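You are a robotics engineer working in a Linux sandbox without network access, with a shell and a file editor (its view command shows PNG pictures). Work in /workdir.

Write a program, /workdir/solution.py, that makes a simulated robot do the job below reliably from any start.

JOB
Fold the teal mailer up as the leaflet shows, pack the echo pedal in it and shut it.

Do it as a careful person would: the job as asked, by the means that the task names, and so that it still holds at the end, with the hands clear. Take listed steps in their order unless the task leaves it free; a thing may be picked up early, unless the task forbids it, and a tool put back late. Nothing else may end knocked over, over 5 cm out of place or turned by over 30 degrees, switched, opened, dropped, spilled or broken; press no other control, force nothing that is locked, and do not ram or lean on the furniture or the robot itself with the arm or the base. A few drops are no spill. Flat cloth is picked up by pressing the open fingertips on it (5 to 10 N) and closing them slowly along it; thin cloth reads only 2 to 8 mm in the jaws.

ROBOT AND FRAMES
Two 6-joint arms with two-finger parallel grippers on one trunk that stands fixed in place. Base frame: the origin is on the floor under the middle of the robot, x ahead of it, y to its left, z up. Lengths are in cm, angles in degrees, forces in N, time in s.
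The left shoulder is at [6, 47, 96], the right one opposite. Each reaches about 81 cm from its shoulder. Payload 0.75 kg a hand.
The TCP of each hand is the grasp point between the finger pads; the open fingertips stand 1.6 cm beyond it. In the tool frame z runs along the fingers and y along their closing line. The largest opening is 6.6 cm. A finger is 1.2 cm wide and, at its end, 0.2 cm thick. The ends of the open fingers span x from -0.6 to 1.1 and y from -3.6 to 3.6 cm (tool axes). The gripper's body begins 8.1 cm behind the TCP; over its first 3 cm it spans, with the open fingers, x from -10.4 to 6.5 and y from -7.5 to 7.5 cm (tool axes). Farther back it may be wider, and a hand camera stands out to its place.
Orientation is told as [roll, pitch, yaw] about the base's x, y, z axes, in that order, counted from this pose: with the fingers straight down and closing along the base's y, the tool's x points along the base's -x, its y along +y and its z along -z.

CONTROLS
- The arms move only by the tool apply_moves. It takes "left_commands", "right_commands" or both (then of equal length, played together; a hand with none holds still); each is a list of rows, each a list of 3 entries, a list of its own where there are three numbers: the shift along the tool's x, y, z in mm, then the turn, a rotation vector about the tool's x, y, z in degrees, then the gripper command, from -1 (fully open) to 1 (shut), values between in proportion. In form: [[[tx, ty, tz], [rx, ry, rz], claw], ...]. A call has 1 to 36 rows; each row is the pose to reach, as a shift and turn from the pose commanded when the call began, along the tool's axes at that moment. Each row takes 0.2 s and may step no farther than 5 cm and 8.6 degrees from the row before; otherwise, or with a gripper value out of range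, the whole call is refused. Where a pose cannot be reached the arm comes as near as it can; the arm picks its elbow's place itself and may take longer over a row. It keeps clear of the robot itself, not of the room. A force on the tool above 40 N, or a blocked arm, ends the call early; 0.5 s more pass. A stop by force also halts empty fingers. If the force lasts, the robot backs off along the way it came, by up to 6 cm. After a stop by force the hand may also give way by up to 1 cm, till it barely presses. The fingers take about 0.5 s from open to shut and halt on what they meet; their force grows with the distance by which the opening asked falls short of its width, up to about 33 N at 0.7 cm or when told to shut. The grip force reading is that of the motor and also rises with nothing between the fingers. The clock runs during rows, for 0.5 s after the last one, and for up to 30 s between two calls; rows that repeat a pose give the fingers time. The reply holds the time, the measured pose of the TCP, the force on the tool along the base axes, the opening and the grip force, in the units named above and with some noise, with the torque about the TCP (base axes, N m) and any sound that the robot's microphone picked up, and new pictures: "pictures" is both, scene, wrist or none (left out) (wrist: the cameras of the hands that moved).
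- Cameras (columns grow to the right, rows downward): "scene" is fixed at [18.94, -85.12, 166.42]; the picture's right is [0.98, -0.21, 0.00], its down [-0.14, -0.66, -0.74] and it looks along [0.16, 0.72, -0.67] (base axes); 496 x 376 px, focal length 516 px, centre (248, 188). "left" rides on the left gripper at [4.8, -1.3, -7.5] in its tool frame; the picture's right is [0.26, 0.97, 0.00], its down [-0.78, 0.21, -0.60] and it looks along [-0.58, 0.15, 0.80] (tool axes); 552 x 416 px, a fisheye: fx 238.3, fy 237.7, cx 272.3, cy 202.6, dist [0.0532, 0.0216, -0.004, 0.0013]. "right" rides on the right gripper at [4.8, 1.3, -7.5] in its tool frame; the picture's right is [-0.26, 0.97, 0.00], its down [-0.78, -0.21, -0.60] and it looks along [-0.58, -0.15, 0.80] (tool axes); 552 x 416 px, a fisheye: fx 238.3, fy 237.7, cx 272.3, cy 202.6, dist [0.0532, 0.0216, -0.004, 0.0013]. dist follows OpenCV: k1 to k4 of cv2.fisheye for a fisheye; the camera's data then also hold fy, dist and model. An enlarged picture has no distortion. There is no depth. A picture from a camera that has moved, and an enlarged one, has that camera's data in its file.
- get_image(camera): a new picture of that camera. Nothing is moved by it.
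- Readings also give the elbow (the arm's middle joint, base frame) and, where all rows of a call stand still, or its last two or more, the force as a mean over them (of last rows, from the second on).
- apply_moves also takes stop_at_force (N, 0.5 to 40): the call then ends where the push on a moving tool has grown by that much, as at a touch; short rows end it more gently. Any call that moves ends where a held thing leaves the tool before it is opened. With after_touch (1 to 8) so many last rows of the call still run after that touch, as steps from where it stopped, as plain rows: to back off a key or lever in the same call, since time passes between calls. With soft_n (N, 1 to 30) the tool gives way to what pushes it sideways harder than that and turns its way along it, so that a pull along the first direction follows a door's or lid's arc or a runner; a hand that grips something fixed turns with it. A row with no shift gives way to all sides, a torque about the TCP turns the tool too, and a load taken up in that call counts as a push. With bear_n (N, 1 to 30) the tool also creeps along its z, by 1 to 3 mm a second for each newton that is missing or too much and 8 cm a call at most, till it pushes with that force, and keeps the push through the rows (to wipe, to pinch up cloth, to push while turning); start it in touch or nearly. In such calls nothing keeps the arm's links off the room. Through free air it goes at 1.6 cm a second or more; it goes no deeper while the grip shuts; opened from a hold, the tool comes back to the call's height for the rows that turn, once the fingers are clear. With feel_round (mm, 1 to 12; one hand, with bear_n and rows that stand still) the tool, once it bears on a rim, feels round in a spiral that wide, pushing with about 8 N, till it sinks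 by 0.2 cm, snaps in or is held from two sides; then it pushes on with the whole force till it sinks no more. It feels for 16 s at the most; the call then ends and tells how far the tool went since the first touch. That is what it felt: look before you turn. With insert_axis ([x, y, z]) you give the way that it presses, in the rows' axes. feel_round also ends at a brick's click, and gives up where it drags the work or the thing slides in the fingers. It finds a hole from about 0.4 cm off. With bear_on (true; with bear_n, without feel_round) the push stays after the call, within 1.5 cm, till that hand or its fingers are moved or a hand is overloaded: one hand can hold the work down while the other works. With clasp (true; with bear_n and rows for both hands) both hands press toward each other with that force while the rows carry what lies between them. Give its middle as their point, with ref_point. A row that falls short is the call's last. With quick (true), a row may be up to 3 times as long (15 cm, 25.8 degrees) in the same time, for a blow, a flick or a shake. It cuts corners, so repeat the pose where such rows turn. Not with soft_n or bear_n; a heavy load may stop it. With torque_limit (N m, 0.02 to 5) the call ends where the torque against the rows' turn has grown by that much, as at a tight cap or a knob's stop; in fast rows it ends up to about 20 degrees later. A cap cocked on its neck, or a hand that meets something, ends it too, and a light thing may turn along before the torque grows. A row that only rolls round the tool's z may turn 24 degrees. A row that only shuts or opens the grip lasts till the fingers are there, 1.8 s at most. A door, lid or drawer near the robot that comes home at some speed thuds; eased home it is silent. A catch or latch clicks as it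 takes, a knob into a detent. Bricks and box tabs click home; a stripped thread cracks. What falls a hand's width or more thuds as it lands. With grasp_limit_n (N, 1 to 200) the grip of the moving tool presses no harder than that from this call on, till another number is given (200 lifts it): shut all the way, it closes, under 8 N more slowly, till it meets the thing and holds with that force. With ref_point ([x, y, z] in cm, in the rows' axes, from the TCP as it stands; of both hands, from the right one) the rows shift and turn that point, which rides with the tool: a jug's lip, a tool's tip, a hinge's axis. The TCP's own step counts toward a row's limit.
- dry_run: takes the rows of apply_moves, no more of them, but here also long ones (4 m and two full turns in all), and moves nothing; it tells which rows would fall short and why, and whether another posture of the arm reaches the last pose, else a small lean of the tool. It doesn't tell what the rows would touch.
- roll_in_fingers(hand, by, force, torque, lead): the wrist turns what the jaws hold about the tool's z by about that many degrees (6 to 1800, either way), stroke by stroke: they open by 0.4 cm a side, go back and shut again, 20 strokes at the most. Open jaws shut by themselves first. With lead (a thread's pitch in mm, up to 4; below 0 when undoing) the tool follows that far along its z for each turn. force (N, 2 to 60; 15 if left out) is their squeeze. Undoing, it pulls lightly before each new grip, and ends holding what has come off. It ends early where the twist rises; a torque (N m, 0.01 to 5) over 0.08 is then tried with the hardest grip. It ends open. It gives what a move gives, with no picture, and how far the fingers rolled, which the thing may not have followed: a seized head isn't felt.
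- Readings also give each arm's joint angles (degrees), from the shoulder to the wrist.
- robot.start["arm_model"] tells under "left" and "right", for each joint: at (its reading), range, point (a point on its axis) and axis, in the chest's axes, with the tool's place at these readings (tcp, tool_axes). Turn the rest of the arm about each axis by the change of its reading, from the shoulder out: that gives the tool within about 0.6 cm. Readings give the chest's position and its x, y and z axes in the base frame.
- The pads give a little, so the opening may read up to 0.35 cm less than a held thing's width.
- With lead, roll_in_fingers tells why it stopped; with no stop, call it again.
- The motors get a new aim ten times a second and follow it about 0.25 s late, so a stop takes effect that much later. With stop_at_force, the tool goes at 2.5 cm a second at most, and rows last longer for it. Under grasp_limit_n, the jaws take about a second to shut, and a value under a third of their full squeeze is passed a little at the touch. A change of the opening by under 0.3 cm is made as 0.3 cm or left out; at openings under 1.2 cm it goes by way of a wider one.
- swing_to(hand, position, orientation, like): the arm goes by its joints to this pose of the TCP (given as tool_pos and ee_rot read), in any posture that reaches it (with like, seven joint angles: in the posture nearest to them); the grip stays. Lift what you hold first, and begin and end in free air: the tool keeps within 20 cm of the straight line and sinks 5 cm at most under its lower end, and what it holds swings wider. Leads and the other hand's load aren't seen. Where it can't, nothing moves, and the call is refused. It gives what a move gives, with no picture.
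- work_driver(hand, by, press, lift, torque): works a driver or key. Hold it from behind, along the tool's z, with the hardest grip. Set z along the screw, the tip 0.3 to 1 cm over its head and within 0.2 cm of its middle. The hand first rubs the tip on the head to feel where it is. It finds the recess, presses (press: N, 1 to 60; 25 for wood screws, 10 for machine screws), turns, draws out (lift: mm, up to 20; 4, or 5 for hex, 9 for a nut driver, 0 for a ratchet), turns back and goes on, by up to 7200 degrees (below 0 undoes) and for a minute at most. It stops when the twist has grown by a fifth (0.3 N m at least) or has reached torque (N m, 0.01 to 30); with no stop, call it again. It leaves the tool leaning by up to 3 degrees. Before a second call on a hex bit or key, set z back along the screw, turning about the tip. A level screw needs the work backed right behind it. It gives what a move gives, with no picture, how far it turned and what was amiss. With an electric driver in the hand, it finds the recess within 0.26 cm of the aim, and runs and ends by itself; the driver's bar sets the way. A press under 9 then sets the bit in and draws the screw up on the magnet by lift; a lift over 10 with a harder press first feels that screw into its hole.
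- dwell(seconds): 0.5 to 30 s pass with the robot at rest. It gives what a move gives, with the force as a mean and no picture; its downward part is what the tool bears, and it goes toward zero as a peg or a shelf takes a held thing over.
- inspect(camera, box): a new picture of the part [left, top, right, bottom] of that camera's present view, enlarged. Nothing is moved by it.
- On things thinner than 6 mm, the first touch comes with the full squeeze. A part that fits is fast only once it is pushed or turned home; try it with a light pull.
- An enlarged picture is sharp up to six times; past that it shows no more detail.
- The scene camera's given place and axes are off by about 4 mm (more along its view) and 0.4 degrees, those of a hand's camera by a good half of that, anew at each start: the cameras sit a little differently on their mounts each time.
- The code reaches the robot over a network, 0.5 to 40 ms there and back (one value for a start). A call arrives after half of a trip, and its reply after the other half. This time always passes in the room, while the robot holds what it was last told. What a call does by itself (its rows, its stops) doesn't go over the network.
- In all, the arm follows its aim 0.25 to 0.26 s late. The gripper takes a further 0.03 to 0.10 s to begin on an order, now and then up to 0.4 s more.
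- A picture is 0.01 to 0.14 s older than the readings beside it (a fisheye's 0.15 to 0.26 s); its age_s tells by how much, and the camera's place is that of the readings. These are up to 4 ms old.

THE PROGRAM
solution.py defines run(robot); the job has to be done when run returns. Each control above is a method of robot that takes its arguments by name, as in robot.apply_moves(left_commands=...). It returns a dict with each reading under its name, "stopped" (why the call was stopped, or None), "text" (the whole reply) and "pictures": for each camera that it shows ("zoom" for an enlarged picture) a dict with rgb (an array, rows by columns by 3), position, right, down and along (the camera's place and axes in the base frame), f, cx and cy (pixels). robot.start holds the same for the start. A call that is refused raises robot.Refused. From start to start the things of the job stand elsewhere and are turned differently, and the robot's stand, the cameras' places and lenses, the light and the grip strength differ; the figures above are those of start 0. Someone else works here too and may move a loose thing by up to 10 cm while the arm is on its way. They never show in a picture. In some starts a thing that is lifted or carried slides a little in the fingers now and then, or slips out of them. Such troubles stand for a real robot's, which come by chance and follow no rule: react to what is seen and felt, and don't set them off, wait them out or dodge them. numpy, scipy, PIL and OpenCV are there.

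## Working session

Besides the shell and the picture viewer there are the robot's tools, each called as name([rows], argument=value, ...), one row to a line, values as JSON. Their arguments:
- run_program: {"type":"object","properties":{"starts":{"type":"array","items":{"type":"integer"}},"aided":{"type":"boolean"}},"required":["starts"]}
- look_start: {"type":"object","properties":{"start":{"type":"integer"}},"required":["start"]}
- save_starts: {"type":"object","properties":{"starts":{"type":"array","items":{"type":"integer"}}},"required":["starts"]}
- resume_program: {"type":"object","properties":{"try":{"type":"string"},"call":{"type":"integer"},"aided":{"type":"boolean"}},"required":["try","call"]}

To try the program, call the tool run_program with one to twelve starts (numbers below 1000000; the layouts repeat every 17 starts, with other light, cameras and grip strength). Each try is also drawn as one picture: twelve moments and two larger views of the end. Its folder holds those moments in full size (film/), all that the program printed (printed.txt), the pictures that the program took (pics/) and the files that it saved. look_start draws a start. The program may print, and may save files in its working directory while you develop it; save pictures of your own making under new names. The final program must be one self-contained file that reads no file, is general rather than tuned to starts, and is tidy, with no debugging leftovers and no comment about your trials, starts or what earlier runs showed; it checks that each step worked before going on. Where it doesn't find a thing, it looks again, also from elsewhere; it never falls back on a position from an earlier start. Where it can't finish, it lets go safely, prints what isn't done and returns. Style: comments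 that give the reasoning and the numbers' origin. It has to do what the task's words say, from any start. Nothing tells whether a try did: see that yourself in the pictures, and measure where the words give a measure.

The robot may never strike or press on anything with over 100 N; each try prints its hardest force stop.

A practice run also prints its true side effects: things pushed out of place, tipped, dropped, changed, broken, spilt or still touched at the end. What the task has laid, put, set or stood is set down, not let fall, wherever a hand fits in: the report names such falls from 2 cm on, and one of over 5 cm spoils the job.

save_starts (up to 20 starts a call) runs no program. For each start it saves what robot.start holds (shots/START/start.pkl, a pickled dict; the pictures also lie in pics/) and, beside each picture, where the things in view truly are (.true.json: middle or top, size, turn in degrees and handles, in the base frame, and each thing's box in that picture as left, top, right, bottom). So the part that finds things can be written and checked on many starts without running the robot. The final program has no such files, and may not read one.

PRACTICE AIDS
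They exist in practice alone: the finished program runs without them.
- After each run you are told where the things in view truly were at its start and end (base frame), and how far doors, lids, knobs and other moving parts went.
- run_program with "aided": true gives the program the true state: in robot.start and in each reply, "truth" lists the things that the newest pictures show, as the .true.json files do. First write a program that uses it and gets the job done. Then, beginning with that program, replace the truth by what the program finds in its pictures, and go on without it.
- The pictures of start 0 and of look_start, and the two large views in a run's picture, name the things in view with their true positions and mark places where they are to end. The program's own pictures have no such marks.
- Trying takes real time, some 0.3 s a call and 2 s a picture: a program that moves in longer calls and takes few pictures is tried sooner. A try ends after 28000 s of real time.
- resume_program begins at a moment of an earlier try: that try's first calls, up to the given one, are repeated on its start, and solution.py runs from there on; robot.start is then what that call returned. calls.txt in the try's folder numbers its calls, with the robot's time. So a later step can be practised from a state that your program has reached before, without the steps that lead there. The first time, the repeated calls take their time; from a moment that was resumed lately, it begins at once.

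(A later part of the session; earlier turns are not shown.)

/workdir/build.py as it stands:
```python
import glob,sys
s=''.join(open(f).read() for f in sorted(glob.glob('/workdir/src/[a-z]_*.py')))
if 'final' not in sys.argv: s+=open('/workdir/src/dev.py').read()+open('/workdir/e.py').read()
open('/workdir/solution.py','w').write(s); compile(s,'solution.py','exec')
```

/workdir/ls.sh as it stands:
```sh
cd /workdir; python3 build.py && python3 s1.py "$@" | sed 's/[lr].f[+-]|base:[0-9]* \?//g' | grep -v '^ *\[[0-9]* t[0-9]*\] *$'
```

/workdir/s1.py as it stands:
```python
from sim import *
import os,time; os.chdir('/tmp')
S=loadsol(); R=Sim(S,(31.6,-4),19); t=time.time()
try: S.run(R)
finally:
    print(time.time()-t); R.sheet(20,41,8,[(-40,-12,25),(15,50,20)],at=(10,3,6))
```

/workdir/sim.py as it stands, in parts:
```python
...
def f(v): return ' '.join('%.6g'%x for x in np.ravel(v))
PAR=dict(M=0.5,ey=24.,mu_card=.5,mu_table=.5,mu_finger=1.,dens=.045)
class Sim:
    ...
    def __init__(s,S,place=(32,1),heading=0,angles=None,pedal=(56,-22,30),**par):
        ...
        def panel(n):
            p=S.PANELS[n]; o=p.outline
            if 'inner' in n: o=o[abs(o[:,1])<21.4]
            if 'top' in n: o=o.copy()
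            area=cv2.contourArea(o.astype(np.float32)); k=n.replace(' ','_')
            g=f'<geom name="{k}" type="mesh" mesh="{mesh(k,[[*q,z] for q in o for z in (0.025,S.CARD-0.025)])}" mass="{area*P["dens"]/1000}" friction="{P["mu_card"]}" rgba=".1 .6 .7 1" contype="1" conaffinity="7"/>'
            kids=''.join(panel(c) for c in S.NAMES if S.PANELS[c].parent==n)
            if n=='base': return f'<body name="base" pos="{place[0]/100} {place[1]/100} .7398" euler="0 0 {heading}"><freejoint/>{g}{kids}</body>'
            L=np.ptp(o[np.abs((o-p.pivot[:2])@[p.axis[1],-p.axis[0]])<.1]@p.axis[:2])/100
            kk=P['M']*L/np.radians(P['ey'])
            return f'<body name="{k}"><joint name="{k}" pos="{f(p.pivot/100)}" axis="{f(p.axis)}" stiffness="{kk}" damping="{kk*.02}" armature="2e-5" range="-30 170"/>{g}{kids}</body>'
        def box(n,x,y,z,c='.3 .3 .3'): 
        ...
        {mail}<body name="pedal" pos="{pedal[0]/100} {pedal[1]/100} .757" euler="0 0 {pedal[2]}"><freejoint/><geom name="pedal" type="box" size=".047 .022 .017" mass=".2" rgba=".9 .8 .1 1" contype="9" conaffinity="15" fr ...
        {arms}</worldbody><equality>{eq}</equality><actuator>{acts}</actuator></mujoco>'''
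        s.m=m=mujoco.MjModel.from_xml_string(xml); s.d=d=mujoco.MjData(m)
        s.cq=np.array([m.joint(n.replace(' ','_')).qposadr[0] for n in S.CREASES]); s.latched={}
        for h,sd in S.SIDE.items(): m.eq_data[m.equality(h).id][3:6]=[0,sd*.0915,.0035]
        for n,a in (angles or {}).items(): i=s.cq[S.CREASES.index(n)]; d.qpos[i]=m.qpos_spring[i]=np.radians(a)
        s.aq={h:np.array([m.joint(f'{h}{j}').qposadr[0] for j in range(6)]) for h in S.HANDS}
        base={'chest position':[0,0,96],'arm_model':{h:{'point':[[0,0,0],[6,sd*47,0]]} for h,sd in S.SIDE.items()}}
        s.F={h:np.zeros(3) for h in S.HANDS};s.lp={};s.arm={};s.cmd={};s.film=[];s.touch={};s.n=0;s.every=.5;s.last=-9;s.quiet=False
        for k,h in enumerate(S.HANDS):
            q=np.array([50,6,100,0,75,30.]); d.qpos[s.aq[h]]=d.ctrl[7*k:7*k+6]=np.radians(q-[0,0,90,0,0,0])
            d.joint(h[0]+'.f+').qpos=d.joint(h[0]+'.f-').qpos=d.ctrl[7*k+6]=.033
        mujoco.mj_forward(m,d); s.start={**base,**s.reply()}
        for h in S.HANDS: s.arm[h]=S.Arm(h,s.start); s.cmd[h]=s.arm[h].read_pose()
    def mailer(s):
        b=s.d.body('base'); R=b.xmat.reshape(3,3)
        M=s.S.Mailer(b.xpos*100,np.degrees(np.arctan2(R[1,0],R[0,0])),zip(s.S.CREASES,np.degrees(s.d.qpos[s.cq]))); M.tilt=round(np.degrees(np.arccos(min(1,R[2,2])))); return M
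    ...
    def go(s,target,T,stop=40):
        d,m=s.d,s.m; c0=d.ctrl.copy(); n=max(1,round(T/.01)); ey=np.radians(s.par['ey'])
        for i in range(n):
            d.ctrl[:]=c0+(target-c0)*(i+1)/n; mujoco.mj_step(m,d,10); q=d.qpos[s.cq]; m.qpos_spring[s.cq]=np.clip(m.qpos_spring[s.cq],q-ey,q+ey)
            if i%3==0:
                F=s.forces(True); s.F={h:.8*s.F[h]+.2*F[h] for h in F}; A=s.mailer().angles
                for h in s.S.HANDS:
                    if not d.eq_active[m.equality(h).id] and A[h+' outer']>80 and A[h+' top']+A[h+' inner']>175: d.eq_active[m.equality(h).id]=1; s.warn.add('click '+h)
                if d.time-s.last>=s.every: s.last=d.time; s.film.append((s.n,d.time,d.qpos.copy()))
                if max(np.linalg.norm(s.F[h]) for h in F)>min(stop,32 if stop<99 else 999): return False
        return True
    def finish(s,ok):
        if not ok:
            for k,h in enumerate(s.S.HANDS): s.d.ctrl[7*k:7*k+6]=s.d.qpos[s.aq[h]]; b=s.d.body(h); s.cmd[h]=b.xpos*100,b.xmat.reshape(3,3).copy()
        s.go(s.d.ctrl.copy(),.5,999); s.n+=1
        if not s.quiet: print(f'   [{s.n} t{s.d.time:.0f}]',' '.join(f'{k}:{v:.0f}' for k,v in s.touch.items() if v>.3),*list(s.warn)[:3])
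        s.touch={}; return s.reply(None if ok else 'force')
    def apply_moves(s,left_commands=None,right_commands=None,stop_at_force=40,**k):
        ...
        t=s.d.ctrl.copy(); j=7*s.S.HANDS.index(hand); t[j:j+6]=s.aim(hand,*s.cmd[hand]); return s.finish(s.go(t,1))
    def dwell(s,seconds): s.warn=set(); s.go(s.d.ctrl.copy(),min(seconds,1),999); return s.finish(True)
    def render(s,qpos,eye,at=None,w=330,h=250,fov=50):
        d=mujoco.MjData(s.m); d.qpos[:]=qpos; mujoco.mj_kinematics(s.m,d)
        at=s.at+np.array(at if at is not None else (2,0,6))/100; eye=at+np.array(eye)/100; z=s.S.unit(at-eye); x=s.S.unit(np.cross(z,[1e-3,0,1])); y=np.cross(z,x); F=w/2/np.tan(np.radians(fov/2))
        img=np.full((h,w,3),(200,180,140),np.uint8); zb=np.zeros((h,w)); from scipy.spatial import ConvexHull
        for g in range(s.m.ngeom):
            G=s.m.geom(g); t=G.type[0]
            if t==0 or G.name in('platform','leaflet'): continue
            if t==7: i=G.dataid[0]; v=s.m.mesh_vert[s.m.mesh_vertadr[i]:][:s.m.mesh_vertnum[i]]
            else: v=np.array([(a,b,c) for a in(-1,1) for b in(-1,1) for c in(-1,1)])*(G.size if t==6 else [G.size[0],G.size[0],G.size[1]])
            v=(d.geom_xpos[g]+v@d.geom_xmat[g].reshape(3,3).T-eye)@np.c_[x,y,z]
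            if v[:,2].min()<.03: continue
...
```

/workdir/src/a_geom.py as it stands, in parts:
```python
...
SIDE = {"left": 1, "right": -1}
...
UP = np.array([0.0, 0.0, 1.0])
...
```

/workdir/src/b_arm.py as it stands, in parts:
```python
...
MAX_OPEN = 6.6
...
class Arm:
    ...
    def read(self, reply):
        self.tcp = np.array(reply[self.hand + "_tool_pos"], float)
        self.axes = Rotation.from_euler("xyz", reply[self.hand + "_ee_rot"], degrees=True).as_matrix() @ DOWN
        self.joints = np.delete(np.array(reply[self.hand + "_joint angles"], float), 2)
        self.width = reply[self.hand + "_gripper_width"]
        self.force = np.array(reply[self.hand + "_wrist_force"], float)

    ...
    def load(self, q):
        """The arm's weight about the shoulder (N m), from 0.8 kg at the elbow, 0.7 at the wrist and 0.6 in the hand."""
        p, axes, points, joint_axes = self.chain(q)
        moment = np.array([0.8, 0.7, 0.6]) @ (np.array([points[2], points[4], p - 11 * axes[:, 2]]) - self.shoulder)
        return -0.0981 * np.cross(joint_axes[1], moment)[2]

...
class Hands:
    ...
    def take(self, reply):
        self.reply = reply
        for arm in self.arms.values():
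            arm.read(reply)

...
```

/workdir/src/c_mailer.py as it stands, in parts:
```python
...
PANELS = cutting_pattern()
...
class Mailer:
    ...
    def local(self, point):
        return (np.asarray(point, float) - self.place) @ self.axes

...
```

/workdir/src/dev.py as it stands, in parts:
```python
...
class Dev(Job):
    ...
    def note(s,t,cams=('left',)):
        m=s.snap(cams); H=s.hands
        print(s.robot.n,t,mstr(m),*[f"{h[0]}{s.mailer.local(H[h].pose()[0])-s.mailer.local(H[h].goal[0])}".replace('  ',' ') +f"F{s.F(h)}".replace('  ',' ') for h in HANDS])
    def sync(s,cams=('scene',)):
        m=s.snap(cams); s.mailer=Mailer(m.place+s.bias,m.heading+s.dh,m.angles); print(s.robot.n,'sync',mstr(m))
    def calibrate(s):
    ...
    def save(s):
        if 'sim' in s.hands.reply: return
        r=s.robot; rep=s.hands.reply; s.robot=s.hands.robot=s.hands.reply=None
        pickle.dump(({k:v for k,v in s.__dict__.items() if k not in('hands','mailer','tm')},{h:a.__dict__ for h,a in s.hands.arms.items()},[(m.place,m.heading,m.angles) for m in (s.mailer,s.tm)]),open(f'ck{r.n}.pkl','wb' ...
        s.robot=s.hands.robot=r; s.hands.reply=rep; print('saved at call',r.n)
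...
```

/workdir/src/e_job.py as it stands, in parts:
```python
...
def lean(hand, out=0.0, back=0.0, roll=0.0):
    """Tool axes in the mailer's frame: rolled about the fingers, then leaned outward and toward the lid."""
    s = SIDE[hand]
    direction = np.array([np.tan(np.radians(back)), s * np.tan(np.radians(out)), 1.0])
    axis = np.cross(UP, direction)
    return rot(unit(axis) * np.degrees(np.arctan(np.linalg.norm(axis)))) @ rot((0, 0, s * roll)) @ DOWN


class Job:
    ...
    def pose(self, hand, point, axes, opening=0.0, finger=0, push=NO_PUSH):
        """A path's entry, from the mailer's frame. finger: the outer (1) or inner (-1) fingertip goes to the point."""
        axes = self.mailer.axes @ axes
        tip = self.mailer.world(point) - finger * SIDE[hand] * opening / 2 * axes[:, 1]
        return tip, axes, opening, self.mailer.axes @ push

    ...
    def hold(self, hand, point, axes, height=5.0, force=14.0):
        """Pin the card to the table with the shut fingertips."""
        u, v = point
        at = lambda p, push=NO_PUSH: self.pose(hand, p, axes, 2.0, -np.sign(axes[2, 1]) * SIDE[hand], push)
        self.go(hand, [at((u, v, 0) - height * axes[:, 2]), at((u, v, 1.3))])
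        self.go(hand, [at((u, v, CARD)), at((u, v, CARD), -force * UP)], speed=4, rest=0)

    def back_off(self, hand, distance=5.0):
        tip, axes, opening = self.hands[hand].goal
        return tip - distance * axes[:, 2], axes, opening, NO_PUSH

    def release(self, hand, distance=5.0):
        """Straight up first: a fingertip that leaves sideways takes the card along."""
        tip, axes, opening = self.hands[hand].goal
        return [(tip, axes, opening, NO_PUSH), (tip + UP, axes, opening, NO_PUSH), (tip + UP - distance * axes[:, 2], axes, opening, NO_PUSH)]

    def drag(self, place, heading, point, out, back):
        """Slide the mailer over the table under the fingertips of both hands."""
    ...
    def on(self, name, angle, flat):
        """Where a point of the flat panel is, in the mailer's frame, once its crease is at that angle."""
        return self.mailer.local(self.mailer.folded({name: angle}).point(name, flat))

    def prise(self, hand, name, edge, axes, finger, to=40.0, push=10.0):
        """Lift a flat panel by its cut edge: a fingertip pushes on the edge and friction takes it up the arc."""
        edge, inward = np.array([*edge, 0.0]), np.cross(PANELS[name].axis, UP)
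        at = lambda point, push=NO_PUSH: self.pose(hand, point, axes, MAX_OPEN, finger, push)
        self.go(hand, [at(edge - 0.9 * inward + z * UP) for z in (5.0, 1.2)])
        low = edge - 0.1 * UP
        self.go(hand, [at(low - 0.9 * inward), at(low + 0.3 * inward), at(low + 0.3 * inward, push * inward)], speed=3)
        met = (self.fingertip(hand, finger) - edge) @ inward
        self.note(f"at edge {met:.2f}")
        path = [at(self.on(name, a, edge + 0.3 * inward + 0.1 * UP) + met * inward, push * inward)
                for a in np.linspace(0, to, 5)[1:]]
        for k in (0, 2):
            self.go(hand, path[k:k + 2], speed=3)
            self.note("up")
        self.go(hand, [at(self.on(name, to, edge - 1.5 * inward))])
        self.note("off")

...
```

```bash
cd /workdir
python3 - <<'EOF'
s=open('sim.py').read()
s=s.replace("PAR=dict(M=0.5,ey=24.,","PAR=dict(k=0.5,lo=-30,")
s=s.replace("kk=P['M']*L/np.radians(P['ey'])","kk=P['k']*L")
s=s.replace('''range="-30 170"/>''','''range="{P["lo"]} 172" frictionloss="{kk*.02}"/>''')
s=s.replace("; ey=np.radians(s.par['ey'])","")
s=s.replace("m.qpos_spring[s.cq]=np.clip(m.qpos_spring[s.cq],q-ey,q+ey)","r=m.qpos_spring[s.cq]; sat=.63*(q-.127); r=np.maximum(r+np.maximum(sat-r,0)*.004,.82*sat*(sat>0)-9*(sat<=0)); m.qpos_spring[s.cq]=np.minimum(r,q+.52)")
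s=s.replace("def dwell(s,seconds): s.warn=set(); s.go(s.d.ctrl.copy(),min(seconds,1),999); return s.finish(True)",
"""def dwell(s,seconds):
        s.warn=set(); r=s.m.qpos_spring[s.cq]; s.m.qpos_spring[s.cq]=r+np.maximum(.63*(s.d.qpos[s.cq]-.127)-r,0)*(1-np.exp(-seconds/2.5)); return s.finish(True)
    def near(s):
        m,d=s.m,s.d
        if not hasattr(s,'pairs'):
            N=[m.geom(g).name for g in range(m.ngeom)]
            s.pairs=np.array([(a,b) for a,x in enumerate(N) for b,y in enumerate(N) if '.' in x and (('.' not in y and ('.f' not in x[:3] or 'fore' in x or y in('platform','leaflet'))) or (x[:2]=='l.' and y[:2]=='r.'))]); s.N=N
        a,b=s.pairs.T; close=(np.linalg.norm(d.geom_xpos[a]-d.geom_xpos[b],axis=1)<m.geom_rbound[a]+m.geom_rbound[b]+.012)|(m.geom_rbound[b]==0)
        for a,b in s.pairs[close]:
            x=100*mujoco.mj_geomDistance(m,d,a,b,.012,None); k=s.N[a]+'~'+s.N[b]
            if x<.9: s.close[k]=min(s.close.get(k,9),x)""")
s=s.replace("if d.time-s.last>=s.every:","if i%15==0: s.near()\n                if d.time-s.last>=s.every:")
s=s.replace("s.touch={};s.n=0","s.touch={};s.close={};s.n=0").replace("*list(s.warn)[:3])\n        s.touch={};","*[f'{k}={v:.1f}' for k,v in s.close.items()],*list(s.warn)[:3])\n        s.touch={}; s.close={};")
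open('sim.py','w').write(s)

s=open('src/e_job.py').read()
a=s.index('    def prise(')
s=s[:a]+'''    def prise(self, hand, name, edge, axes, to=50.0):
        """Lift a flat panel by its cut edge: a fingertip pushes on the edge and friction takes it up the arc."""
        edge, inward = np.array([*edge, 0.0]), np.cross(PANELS[name].axis, UP)
        at = lambda point: self.pose(hand, point, axes, MAX_OPEN, 1)
        self.go(hand, [at(edge - 1.0 * inward + z * UP) for z in (5.0, 1.2)])
        self.go(hand, [at(edge - 1.0 * inward - 0.1 * UP), at(edge + 0.8 * inward - 0.1 * UP)], speed=3)
        self.note("at edge")
        path = [at(self.on(name, a, edge + 1.1 * inward)) for a in np.linspace(0, to, 7)[1:]]
        self.go(hand, path, speed=3)
        self.note("up")
        self.go(hand, [at(self.on(name, to, edge - 1.5 * inward)), at(edge - 2.0 * inward + 3 * UP)], speed=8)
        self.note("off")

    def fingertip(self, hand, finger=0):
        tip, axes = self.hands[hand].pose()
        return self.mailer.local(tip + finger * SIDE[hand] * self.hands[hand].width / 2 * axes[:, 1])

    def wait(self, seconds):
        self.hands.take(self.robot.dwell(seconds=seconds))

    def raise_back(self, to=148.0):
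        hand, other = "left", "right"
        self.hold(other, (-2.0, -5.5), lean(other, 47, -10), 4)
        self.prise(hand, "left back ear", (8.0, 15.0), lean(hand, 28))

        def at(a):
            v, z = np.interp(a, (0, 10, 25), (10.3, 9.2, 7.3)), np.interp(a, (0, 25, 70), (0.3, -0.7, 0))
            axes = lean(hand, np.interp(a, (0, 40, 110, 148), (57, 66, 64, 53)), 0, -np.interp(a, (15, 100, 148), (0, 88, 100)))
            return self.pose(hand, self.on("back", a, (10.2, v, z)), axes, MAX_OPEN, 1)
        self.go(hand, [self.pose(hand, (9.3, v, z), lean(hand, 57), MAX_OPEN, 1) for v, z in ((17, 2.5), (16, 0.4))], speed=6)
        self.go(hand, [self.pose(hand, (9.3, 13, 0.3), lean(hand, 57), MAX_OPEN, 1), at(0)], speed=5)
        self.note("under")
        for angles in ((5, 10, 17, 25), (35, 45, 55), (65, 75, 85), (95, 105, 118)):
            self.go(hand, [at(a) for a in angles], speed=4)
            self.note(f"wall {angles[-1]}")
        self.go(other, self.release(other, 12))
        self.note("free")
        self.go(hand, [at(a) for a in np.linspace(125, to, 4)], speed=4)
        self.wait(6)
        self.note("flat")
        self.go(hand, [at(a) for a in np.linspace(to, 78, 8)], speed=5)
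        self.go(hand, [self.back_off(hand, 10)])
        self.note("done")

    def raise_front(self, to=148.0):
        hand, other = "left", "right"
        self.hold(other, (1.0, -5.5), lean(other, 47, 0), 4)
        self.prise(hand, "left front ear", (-8.0, 15.0), lean(hand, 28))

        def at(a):
            v, z = np.interp(a, (0, 10, 25), (10.3, 9.2, 7.0)), np.interp(a, (0, 25, 90), (0.3, -0.7, -0.5))
            axes = lean(hand, 57, np.interp(a, (20, 80, 148), (0, -15, 0)))
            return self.pose(hand, self.on("front", a, (-10.0, v, z)), axes, MAX_OPEN, 1)
        self.go(hand, [self.pose(hand, (-9.3, v, z), lean(hand, 57), MAX_OPEN, 1) for v, z in ((17, 2.5), (16, 0.4))], speed=6)
        self.go(hand, [self.pose(hand, (-9.3, 13, 0.3), lean(hand, 57), MAX_OPEN, 1), at(0)], speed=5)
        self.note("under")
        for angles in ((5, 10, 17, 25), (35, 45, 55), (65, 75, 85), (95, 105, 118), np.linspace(125, to, 4)):
            self.go(hand, [at(a) for a in angles], speed=4)
            self.note(f"wall {angles[-1]}")
        self.wait(6)
        self.go(hand, [at(a) for a in np.linspace(to, 70, 8)], speed=5)
        self.go(hand, [self.back_off(hand, 10)])
        self.note("done")
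'''
open('src/e_job.py','w').write(s)
EOF
cat > e.py <<'EOF'
def steps(J):
    if 'sim' in J.hands.reply: J.calibrate()
    else: J.load('011_start10',9)
    J.drag((32.5,1),0,(8.6,12),25,10); J.sync(); J.save()
    J.raise_back(); J.sync(); J.save()
    J.drag((41,1),0,(0,13),30,0); J.sync(); J.save()
    J.raise_front(); J.sync(); J.save()
EOF
sh ls.sh | tail -70
```

```text
   [11 t22] l.f+|table:14 l.f+|left_back_ear:5
11 at edge [32.58 1.09 h0.1]  l[0.28 0.7 0.19]F[0 5 0] r[ 0.03 -0.08 0.09]F[ 0 -1 15]
   [12 t25] l.f+|left_back_ear:11
12 up [32.72 0.88 h-1.2] l.be42 l[0.7 0.68 0.38]F[1 6 5] r[ 0.06 -0.09 0.09]F[ 0 0 14]
   [13 t27] l.f+|left_back_ear:8
13 off [32.72 0.88 h-1.2] l.be19 l[ 0.01 -0.05 0.03]F[0 0 0] r[ 0.06 -0.09 0.09]F[ 0 0 14]
15 under [32.72 0.88 h-1.2] l.be23 l[-0.05 0.06 -0.06]F[0 0 0] r[ 0.06 -0.09 0.09]F[ 0 0 14]
   [16 t33] l.f+|left_back_ear:3 l.f+|back:6
16 wall 25 [33.11 0.57 h-3.9] back11 lid-8 l.be24 l[ 0.78 0.91 -0.43]F[ 2 5 -1] r[ 0.19 -0.17 0.09]F[ 0 -1 15]
   [17 t36] l.f+|back:6 l.f+|left_back_ear:3
17 wall 55 [33.13 0.48 h-4.3] back63 lid-4 l.be19 l[ 0.62 0.5 -0.2 ]F[ 2 2 -1] r[ 0.17 -0.15 0.09]F[ 0 -1 14]
   [18 t38] l.f+|back:3 r.dummy~right_wing=-0.0
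18 wall 85 [32.82 0.62 h-2.7] back89 lid-8 l.be19 r.wg-9 l[ 0.58 0.41 -0.19]F[3 1 0] r[ 0.02 -0.07 0.09]F[-1 0 14]
   [19 t40] l.f+|back:6 r.dummy|right_wing:0 left_back_ear|left_outer:5 r.dummy~right_wing=-0.0
19 wall 118 [32.39 0.78 h-0.3] back99 lid-19 l.O-1 l.W1 l.be18 r.wg-15 l[1.32 0.44 0.35]F[5 3 0] r[-0.12 0.03 0.1 ]F[-2 -1 16]
   [20 t42] l.f+|back:5 r.dummy|right_wing:0 left_back_ear|left_outer:3 r.dummy~right_wing=-0.0 l.rail~left_wing=0.0
20 free [27.69 -1.45 h16.9] back50 lid-2 l.be19 l.wg5 l[ 0.42 -0.08 0.3 ]F[0 0 0] r[ 0.02 0.07 -0.18]F[0 0 0]
   [21 t44] l.rail|left_wing:0 l.rail~left_wing=-0.0
   [22 t45]  l.rail~left_wing=-0.0
22 flat [27.38 -2.08 h18.0] back52 l.be19 l.wg7 l[ 0.08 -0.01 0.04]F[0 0 0] r[ 0.02 0.07 -0.18]F[0 0 0]
   [23 t47]  l.rail~left_wing=-0.0 l.cam~left_wing=0.0
   [24 t49]  l.rail~left_wing=0.8
24 done [27.38 -2.08 h18.0] back43 lid-6 l.be19 l.wg1 l[ 0.03 -0.06 -0.1 ]F[0 0 0] r[ 0.02 0.07 -0.18]F[0 0 0]
24 sync [27.38 -2.08 h18.0] back43 lid-6 l.be19 l.wg1
   [26 t54] l.cam|platform:30 l.cam~platform=-0.0
  STOP 26 force
   [27 t55] l.cam|platform:27 l.cam~platform=-0.0
  STOP 27 force
   [28 t55] l.cam|platform:26 l.cam~platform=-0.0
  STOP 28 force
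   [29 t57] l.cam|platform:3 l.cam~platform=-0.0
29 sync [27.38 -2.08 h18.0] back43 lid-6 l.be19 l.wg1
   [32 t62] l.f+|platform:25 l.f+~platform=-0.0 l LIMIT slack31 q[ 70.  10. 130.  40.  10.  40.] l LIMIT slack31 q[ 70.  10. 130.  20.  10.  70.]
  STOP 32 force
   [33 t64] l.f+|platform:23 l.f+~platform=-0.0 l LIMIT slack31 q[ 70.  10. 130.  30.  10.  50.] l LIMIT slack31 q[ 70.  10. 130.  30.   0.  50.]
  STOP 33 force
33 at edge [27.38 -2.08 h17.9] back43 lid-6 l.be19 l.wg1 l[0. 0. 0.]F[ 1 -1 2] r[0. 0. 0.]F[0 0 5]
   [34 t65] l.f+|platform:26 l.f+~platform=-0.0 l.f-~platform=0.0 l LIMIT slack31 q[ 70.  10. 130.  30.   0.  50.] l LIMIT slack30 q[ 70.  10. 130.  10.   0.  70.] l LIMIT slack30 q[ 70.  10. 130.  20.   0.  60.]
  STOP 34 force
34 up [27.38 -2.08 h17.9] back43 lid-6 l.be19 l.wg1 l[0. 0. 0.]F[ 1 -1 2] r[0. 0. 0.]F[0 0 5]
   [35 t66] l.f+|platform:26 l.f+~platform=-0.0 l LIMIT slack29 q[ 70.  10. 130. -10.  10. 100.] l LIMIT slack29 q[ 70.  10. 130. -10.  10.  90.]
  STOP 35 force
35 off [27.38 -2.08 h17.9] back43 lid-6 l.be19 l.wg1 l[0. 0. 0.]F[ 2 -2 4] r[0. 0. 0.]F[0 0 5]
   [36 t68] l.f+|platform:24 l.f+~platform=-0.0 l.f-~platform=0.4 l LIMIT slack32 q[  70.   10.  130. -160.   10. -110.] l LIMIT slack37 q[  80.   20.  140. -170.   30. -100.] l LIMIT slack30 q[ 70.  10. 130. -60.   0. 150.]
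  STOP 36 force
   [37 t69] l.f+|platform:24 l.f+~platform=-0.0 l.rail~platform=0.0 l LIMIT slack35 q[  80.   20.  140. -170.   30.  -90.] l LIMIT slack34 q[  70.   10.  140. -170.   30. -100.] l LIMIT slack35 q[  80.   20.  140. -170.   40.  -90.]
  STOP 37 force
37 under [27.38 -2.08 h17.9] back43 lid-6 l.be19 l.wg1 l[0. 0. 0.]F[1 0 6] r[0. 0. 0.]F[0 0 5]
   [38 t70] l.rail|platform:24 l.rail~platform=-0.0 l.f+~platform=0.0
  STOP 38 force
38 wall 25 [27.38 -2.08 h17.9] back43 lid-6 l.be19 l.wg1 l[0. 0. 0.]F[-1 1 12] r[0. 0. 0.]F[0 0 5]
   [39 t71] l.rail|platform:29 l.rail~platform=-0.0 l.f+~platform=0.0
  STOP 39 force
39 wall 55 [27.38 -2.08 h17.9] back43 lid-6 l.be19 l.wg1 l[0. 0. 0.]F[1 1 9] r[0. 0. 0.]F[0 0 4]
   [40 t71] l.rail|platform:35 l.rail~platform=-0.0 l.f+~platform=0.0
  STOP 40 force
40 wall 85 [27.38 -2.08 h17.9] back43 lid-6 l.be19 l.wg1 l[0. 0. 0.]F[1 1 9] r[0. 0. 0.]F[0 0 4]
   [41 t72] l.rail|platform:27 l.rail~platform=-0.0 l.f+~platform=0.0
  STOP 41 force
41 wall 118 [27.38 -2.08 h17.9] back43 lid-6 l.be19 l.wg1 l[0. 0. 0.]F[ 1 1 10] r[0. 0. 0.]F[0 0 4]
   [42 t73] l.rail|platform:24 l.rail~platform=-0.0 l.f+~platform=0.0 l LIMIT slack33 q[  70.   20.  140. -170.   30. -100.]
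  STOP 42 force
42 wall 148.0 [27.38 -2.08 h17.9] back43 lid-6 l.be19 l.wg1 l[0. 0. 0.]F[ 1 1 10] r[0. 0. 0.]F[0 0 4]
   [43 t73] l.rail|platform:10 l.rail~platform=-0.0 l.f+~platform=0.3
   [44 t74] l.rail|platform:27 l.rail~platform=-0.0 l.f+~platform=0.0 l LIMIT slack33 q[  70.   20.  140. -180.   30.  -90.] l LIMIT slack34 q[  70.   20.  140. -170.   30.  -90.]
  STOP 44 force
   [45 t76] l.rail|platform:10 l.rail~platform=-0.0 l.f+~platform=0.3 l LIMIT slack36 q[  80.   10.  140. -170.   30. -100.]
45 done [27.38 -2.08 h17.9] back43 lid-6 l.be19 l.wg1 l[ 0.01 -0.07 -0.21]F[0 0 0] r[0. 0. 0.]F[0 0 4]
45 sync [27.38 -2.08 h17.9] back43 lid-6 l.be19 l.wg1
20.578593969345093
```

```bash
cd /workdir && ls -la && wc -l src/*.py && cat e.py
```

```text
total 7592
drwxr-xr-x  7 agent agent    4096 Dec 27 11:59 .
drwxr-xr-x 22 root  root     4096 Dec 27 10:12 ..
-rw-r--r--  1 agent agent     266 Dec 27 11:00 build.py
-rw-r--r--  1 agent agent 5943734 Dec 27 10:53 cal.pkl
-rw-r--r--  1 agent agent    3640 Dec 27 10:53 cal1.py
-rw-r--r--  1 agent agent    1983 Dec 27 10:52 cal2.py
-rw-r--r--  1 agent agent     549 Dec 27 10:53 cal3.py
-rw-r--r--  1 agent agent    1056 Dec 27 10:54 cal4.py
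-rw-r--r--  1 agent agent     870 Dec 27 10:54 cal5.py
-rw-r--r--  1 agent agent     283 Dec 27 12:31 e.py
-rw-r--r--  1 agent agent     983 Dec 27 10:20 geo.py
-rw-r--r--  1 agent agent     128 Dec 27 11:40 ls.sh
-rw-r--r--  1 agent agent  189107 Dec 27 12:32 m1.png
-rw-r--r--  1 agent agent 1475548 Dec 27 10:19 m2.png
drwxr-xr-x  2 agent agent    4096 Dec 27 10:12 pics
drwxr-xr-x 24 agent agent    4096 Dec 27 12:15 runs
-rw-r--r--  1 agent agent     205 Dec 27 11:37 s1.py
-rw-r--r--  1 agent agent     512 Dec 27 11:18 s2.py
drwxr-xr-x 19 agent agent    4096 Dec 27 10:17 shots
-rw-r--r--  1 agent agent   13378 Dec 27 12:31 sim.py
-rw-r--r--  1 agent agent   40775 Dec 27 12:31 solution.py
drwxr-xr-x  2 agent agent    4096 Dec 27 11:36 src
drwxr-xr-x  3 agent agent    4096 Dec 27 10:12 start0
-rw-r--r--  1 agent agent     441 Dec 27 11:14 t1.py
-rw-r--r--  1 agent agent    1450 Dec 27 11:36 t2.py
-rw-r--r--  1 agent agent     885 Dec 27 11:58 t3.py
-rw-r--r--  1 agent agent    1628 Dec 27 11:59 t4.py
-rw-r--r--  1 agent agent    2783 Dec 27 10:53 tl.py
   49 src/a_geom.py
  186 src/b_arm.py
  112 src/c_mailer.py
  196 src/d_see.py
   89 src/dev.py
  133 src/e_job.py
   24 src/kin0.py
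   85 src/lib0.py
   44 src/model0.py
  918 total
def steps(J):
    if 'sim' in J.hands.reply: J.calibrate()
    else: J.load('011_start10',9)
    J.drag((32.5,1),0,(8.6,12),25,10); J.sync(); J.save()
    J.raise_back(); J.sync(); J.save()
    J.drag((41,1),0,(0,13),30,0); J.sync(); J.save()
    J.raise_front(); J.sync(); J.save()
```

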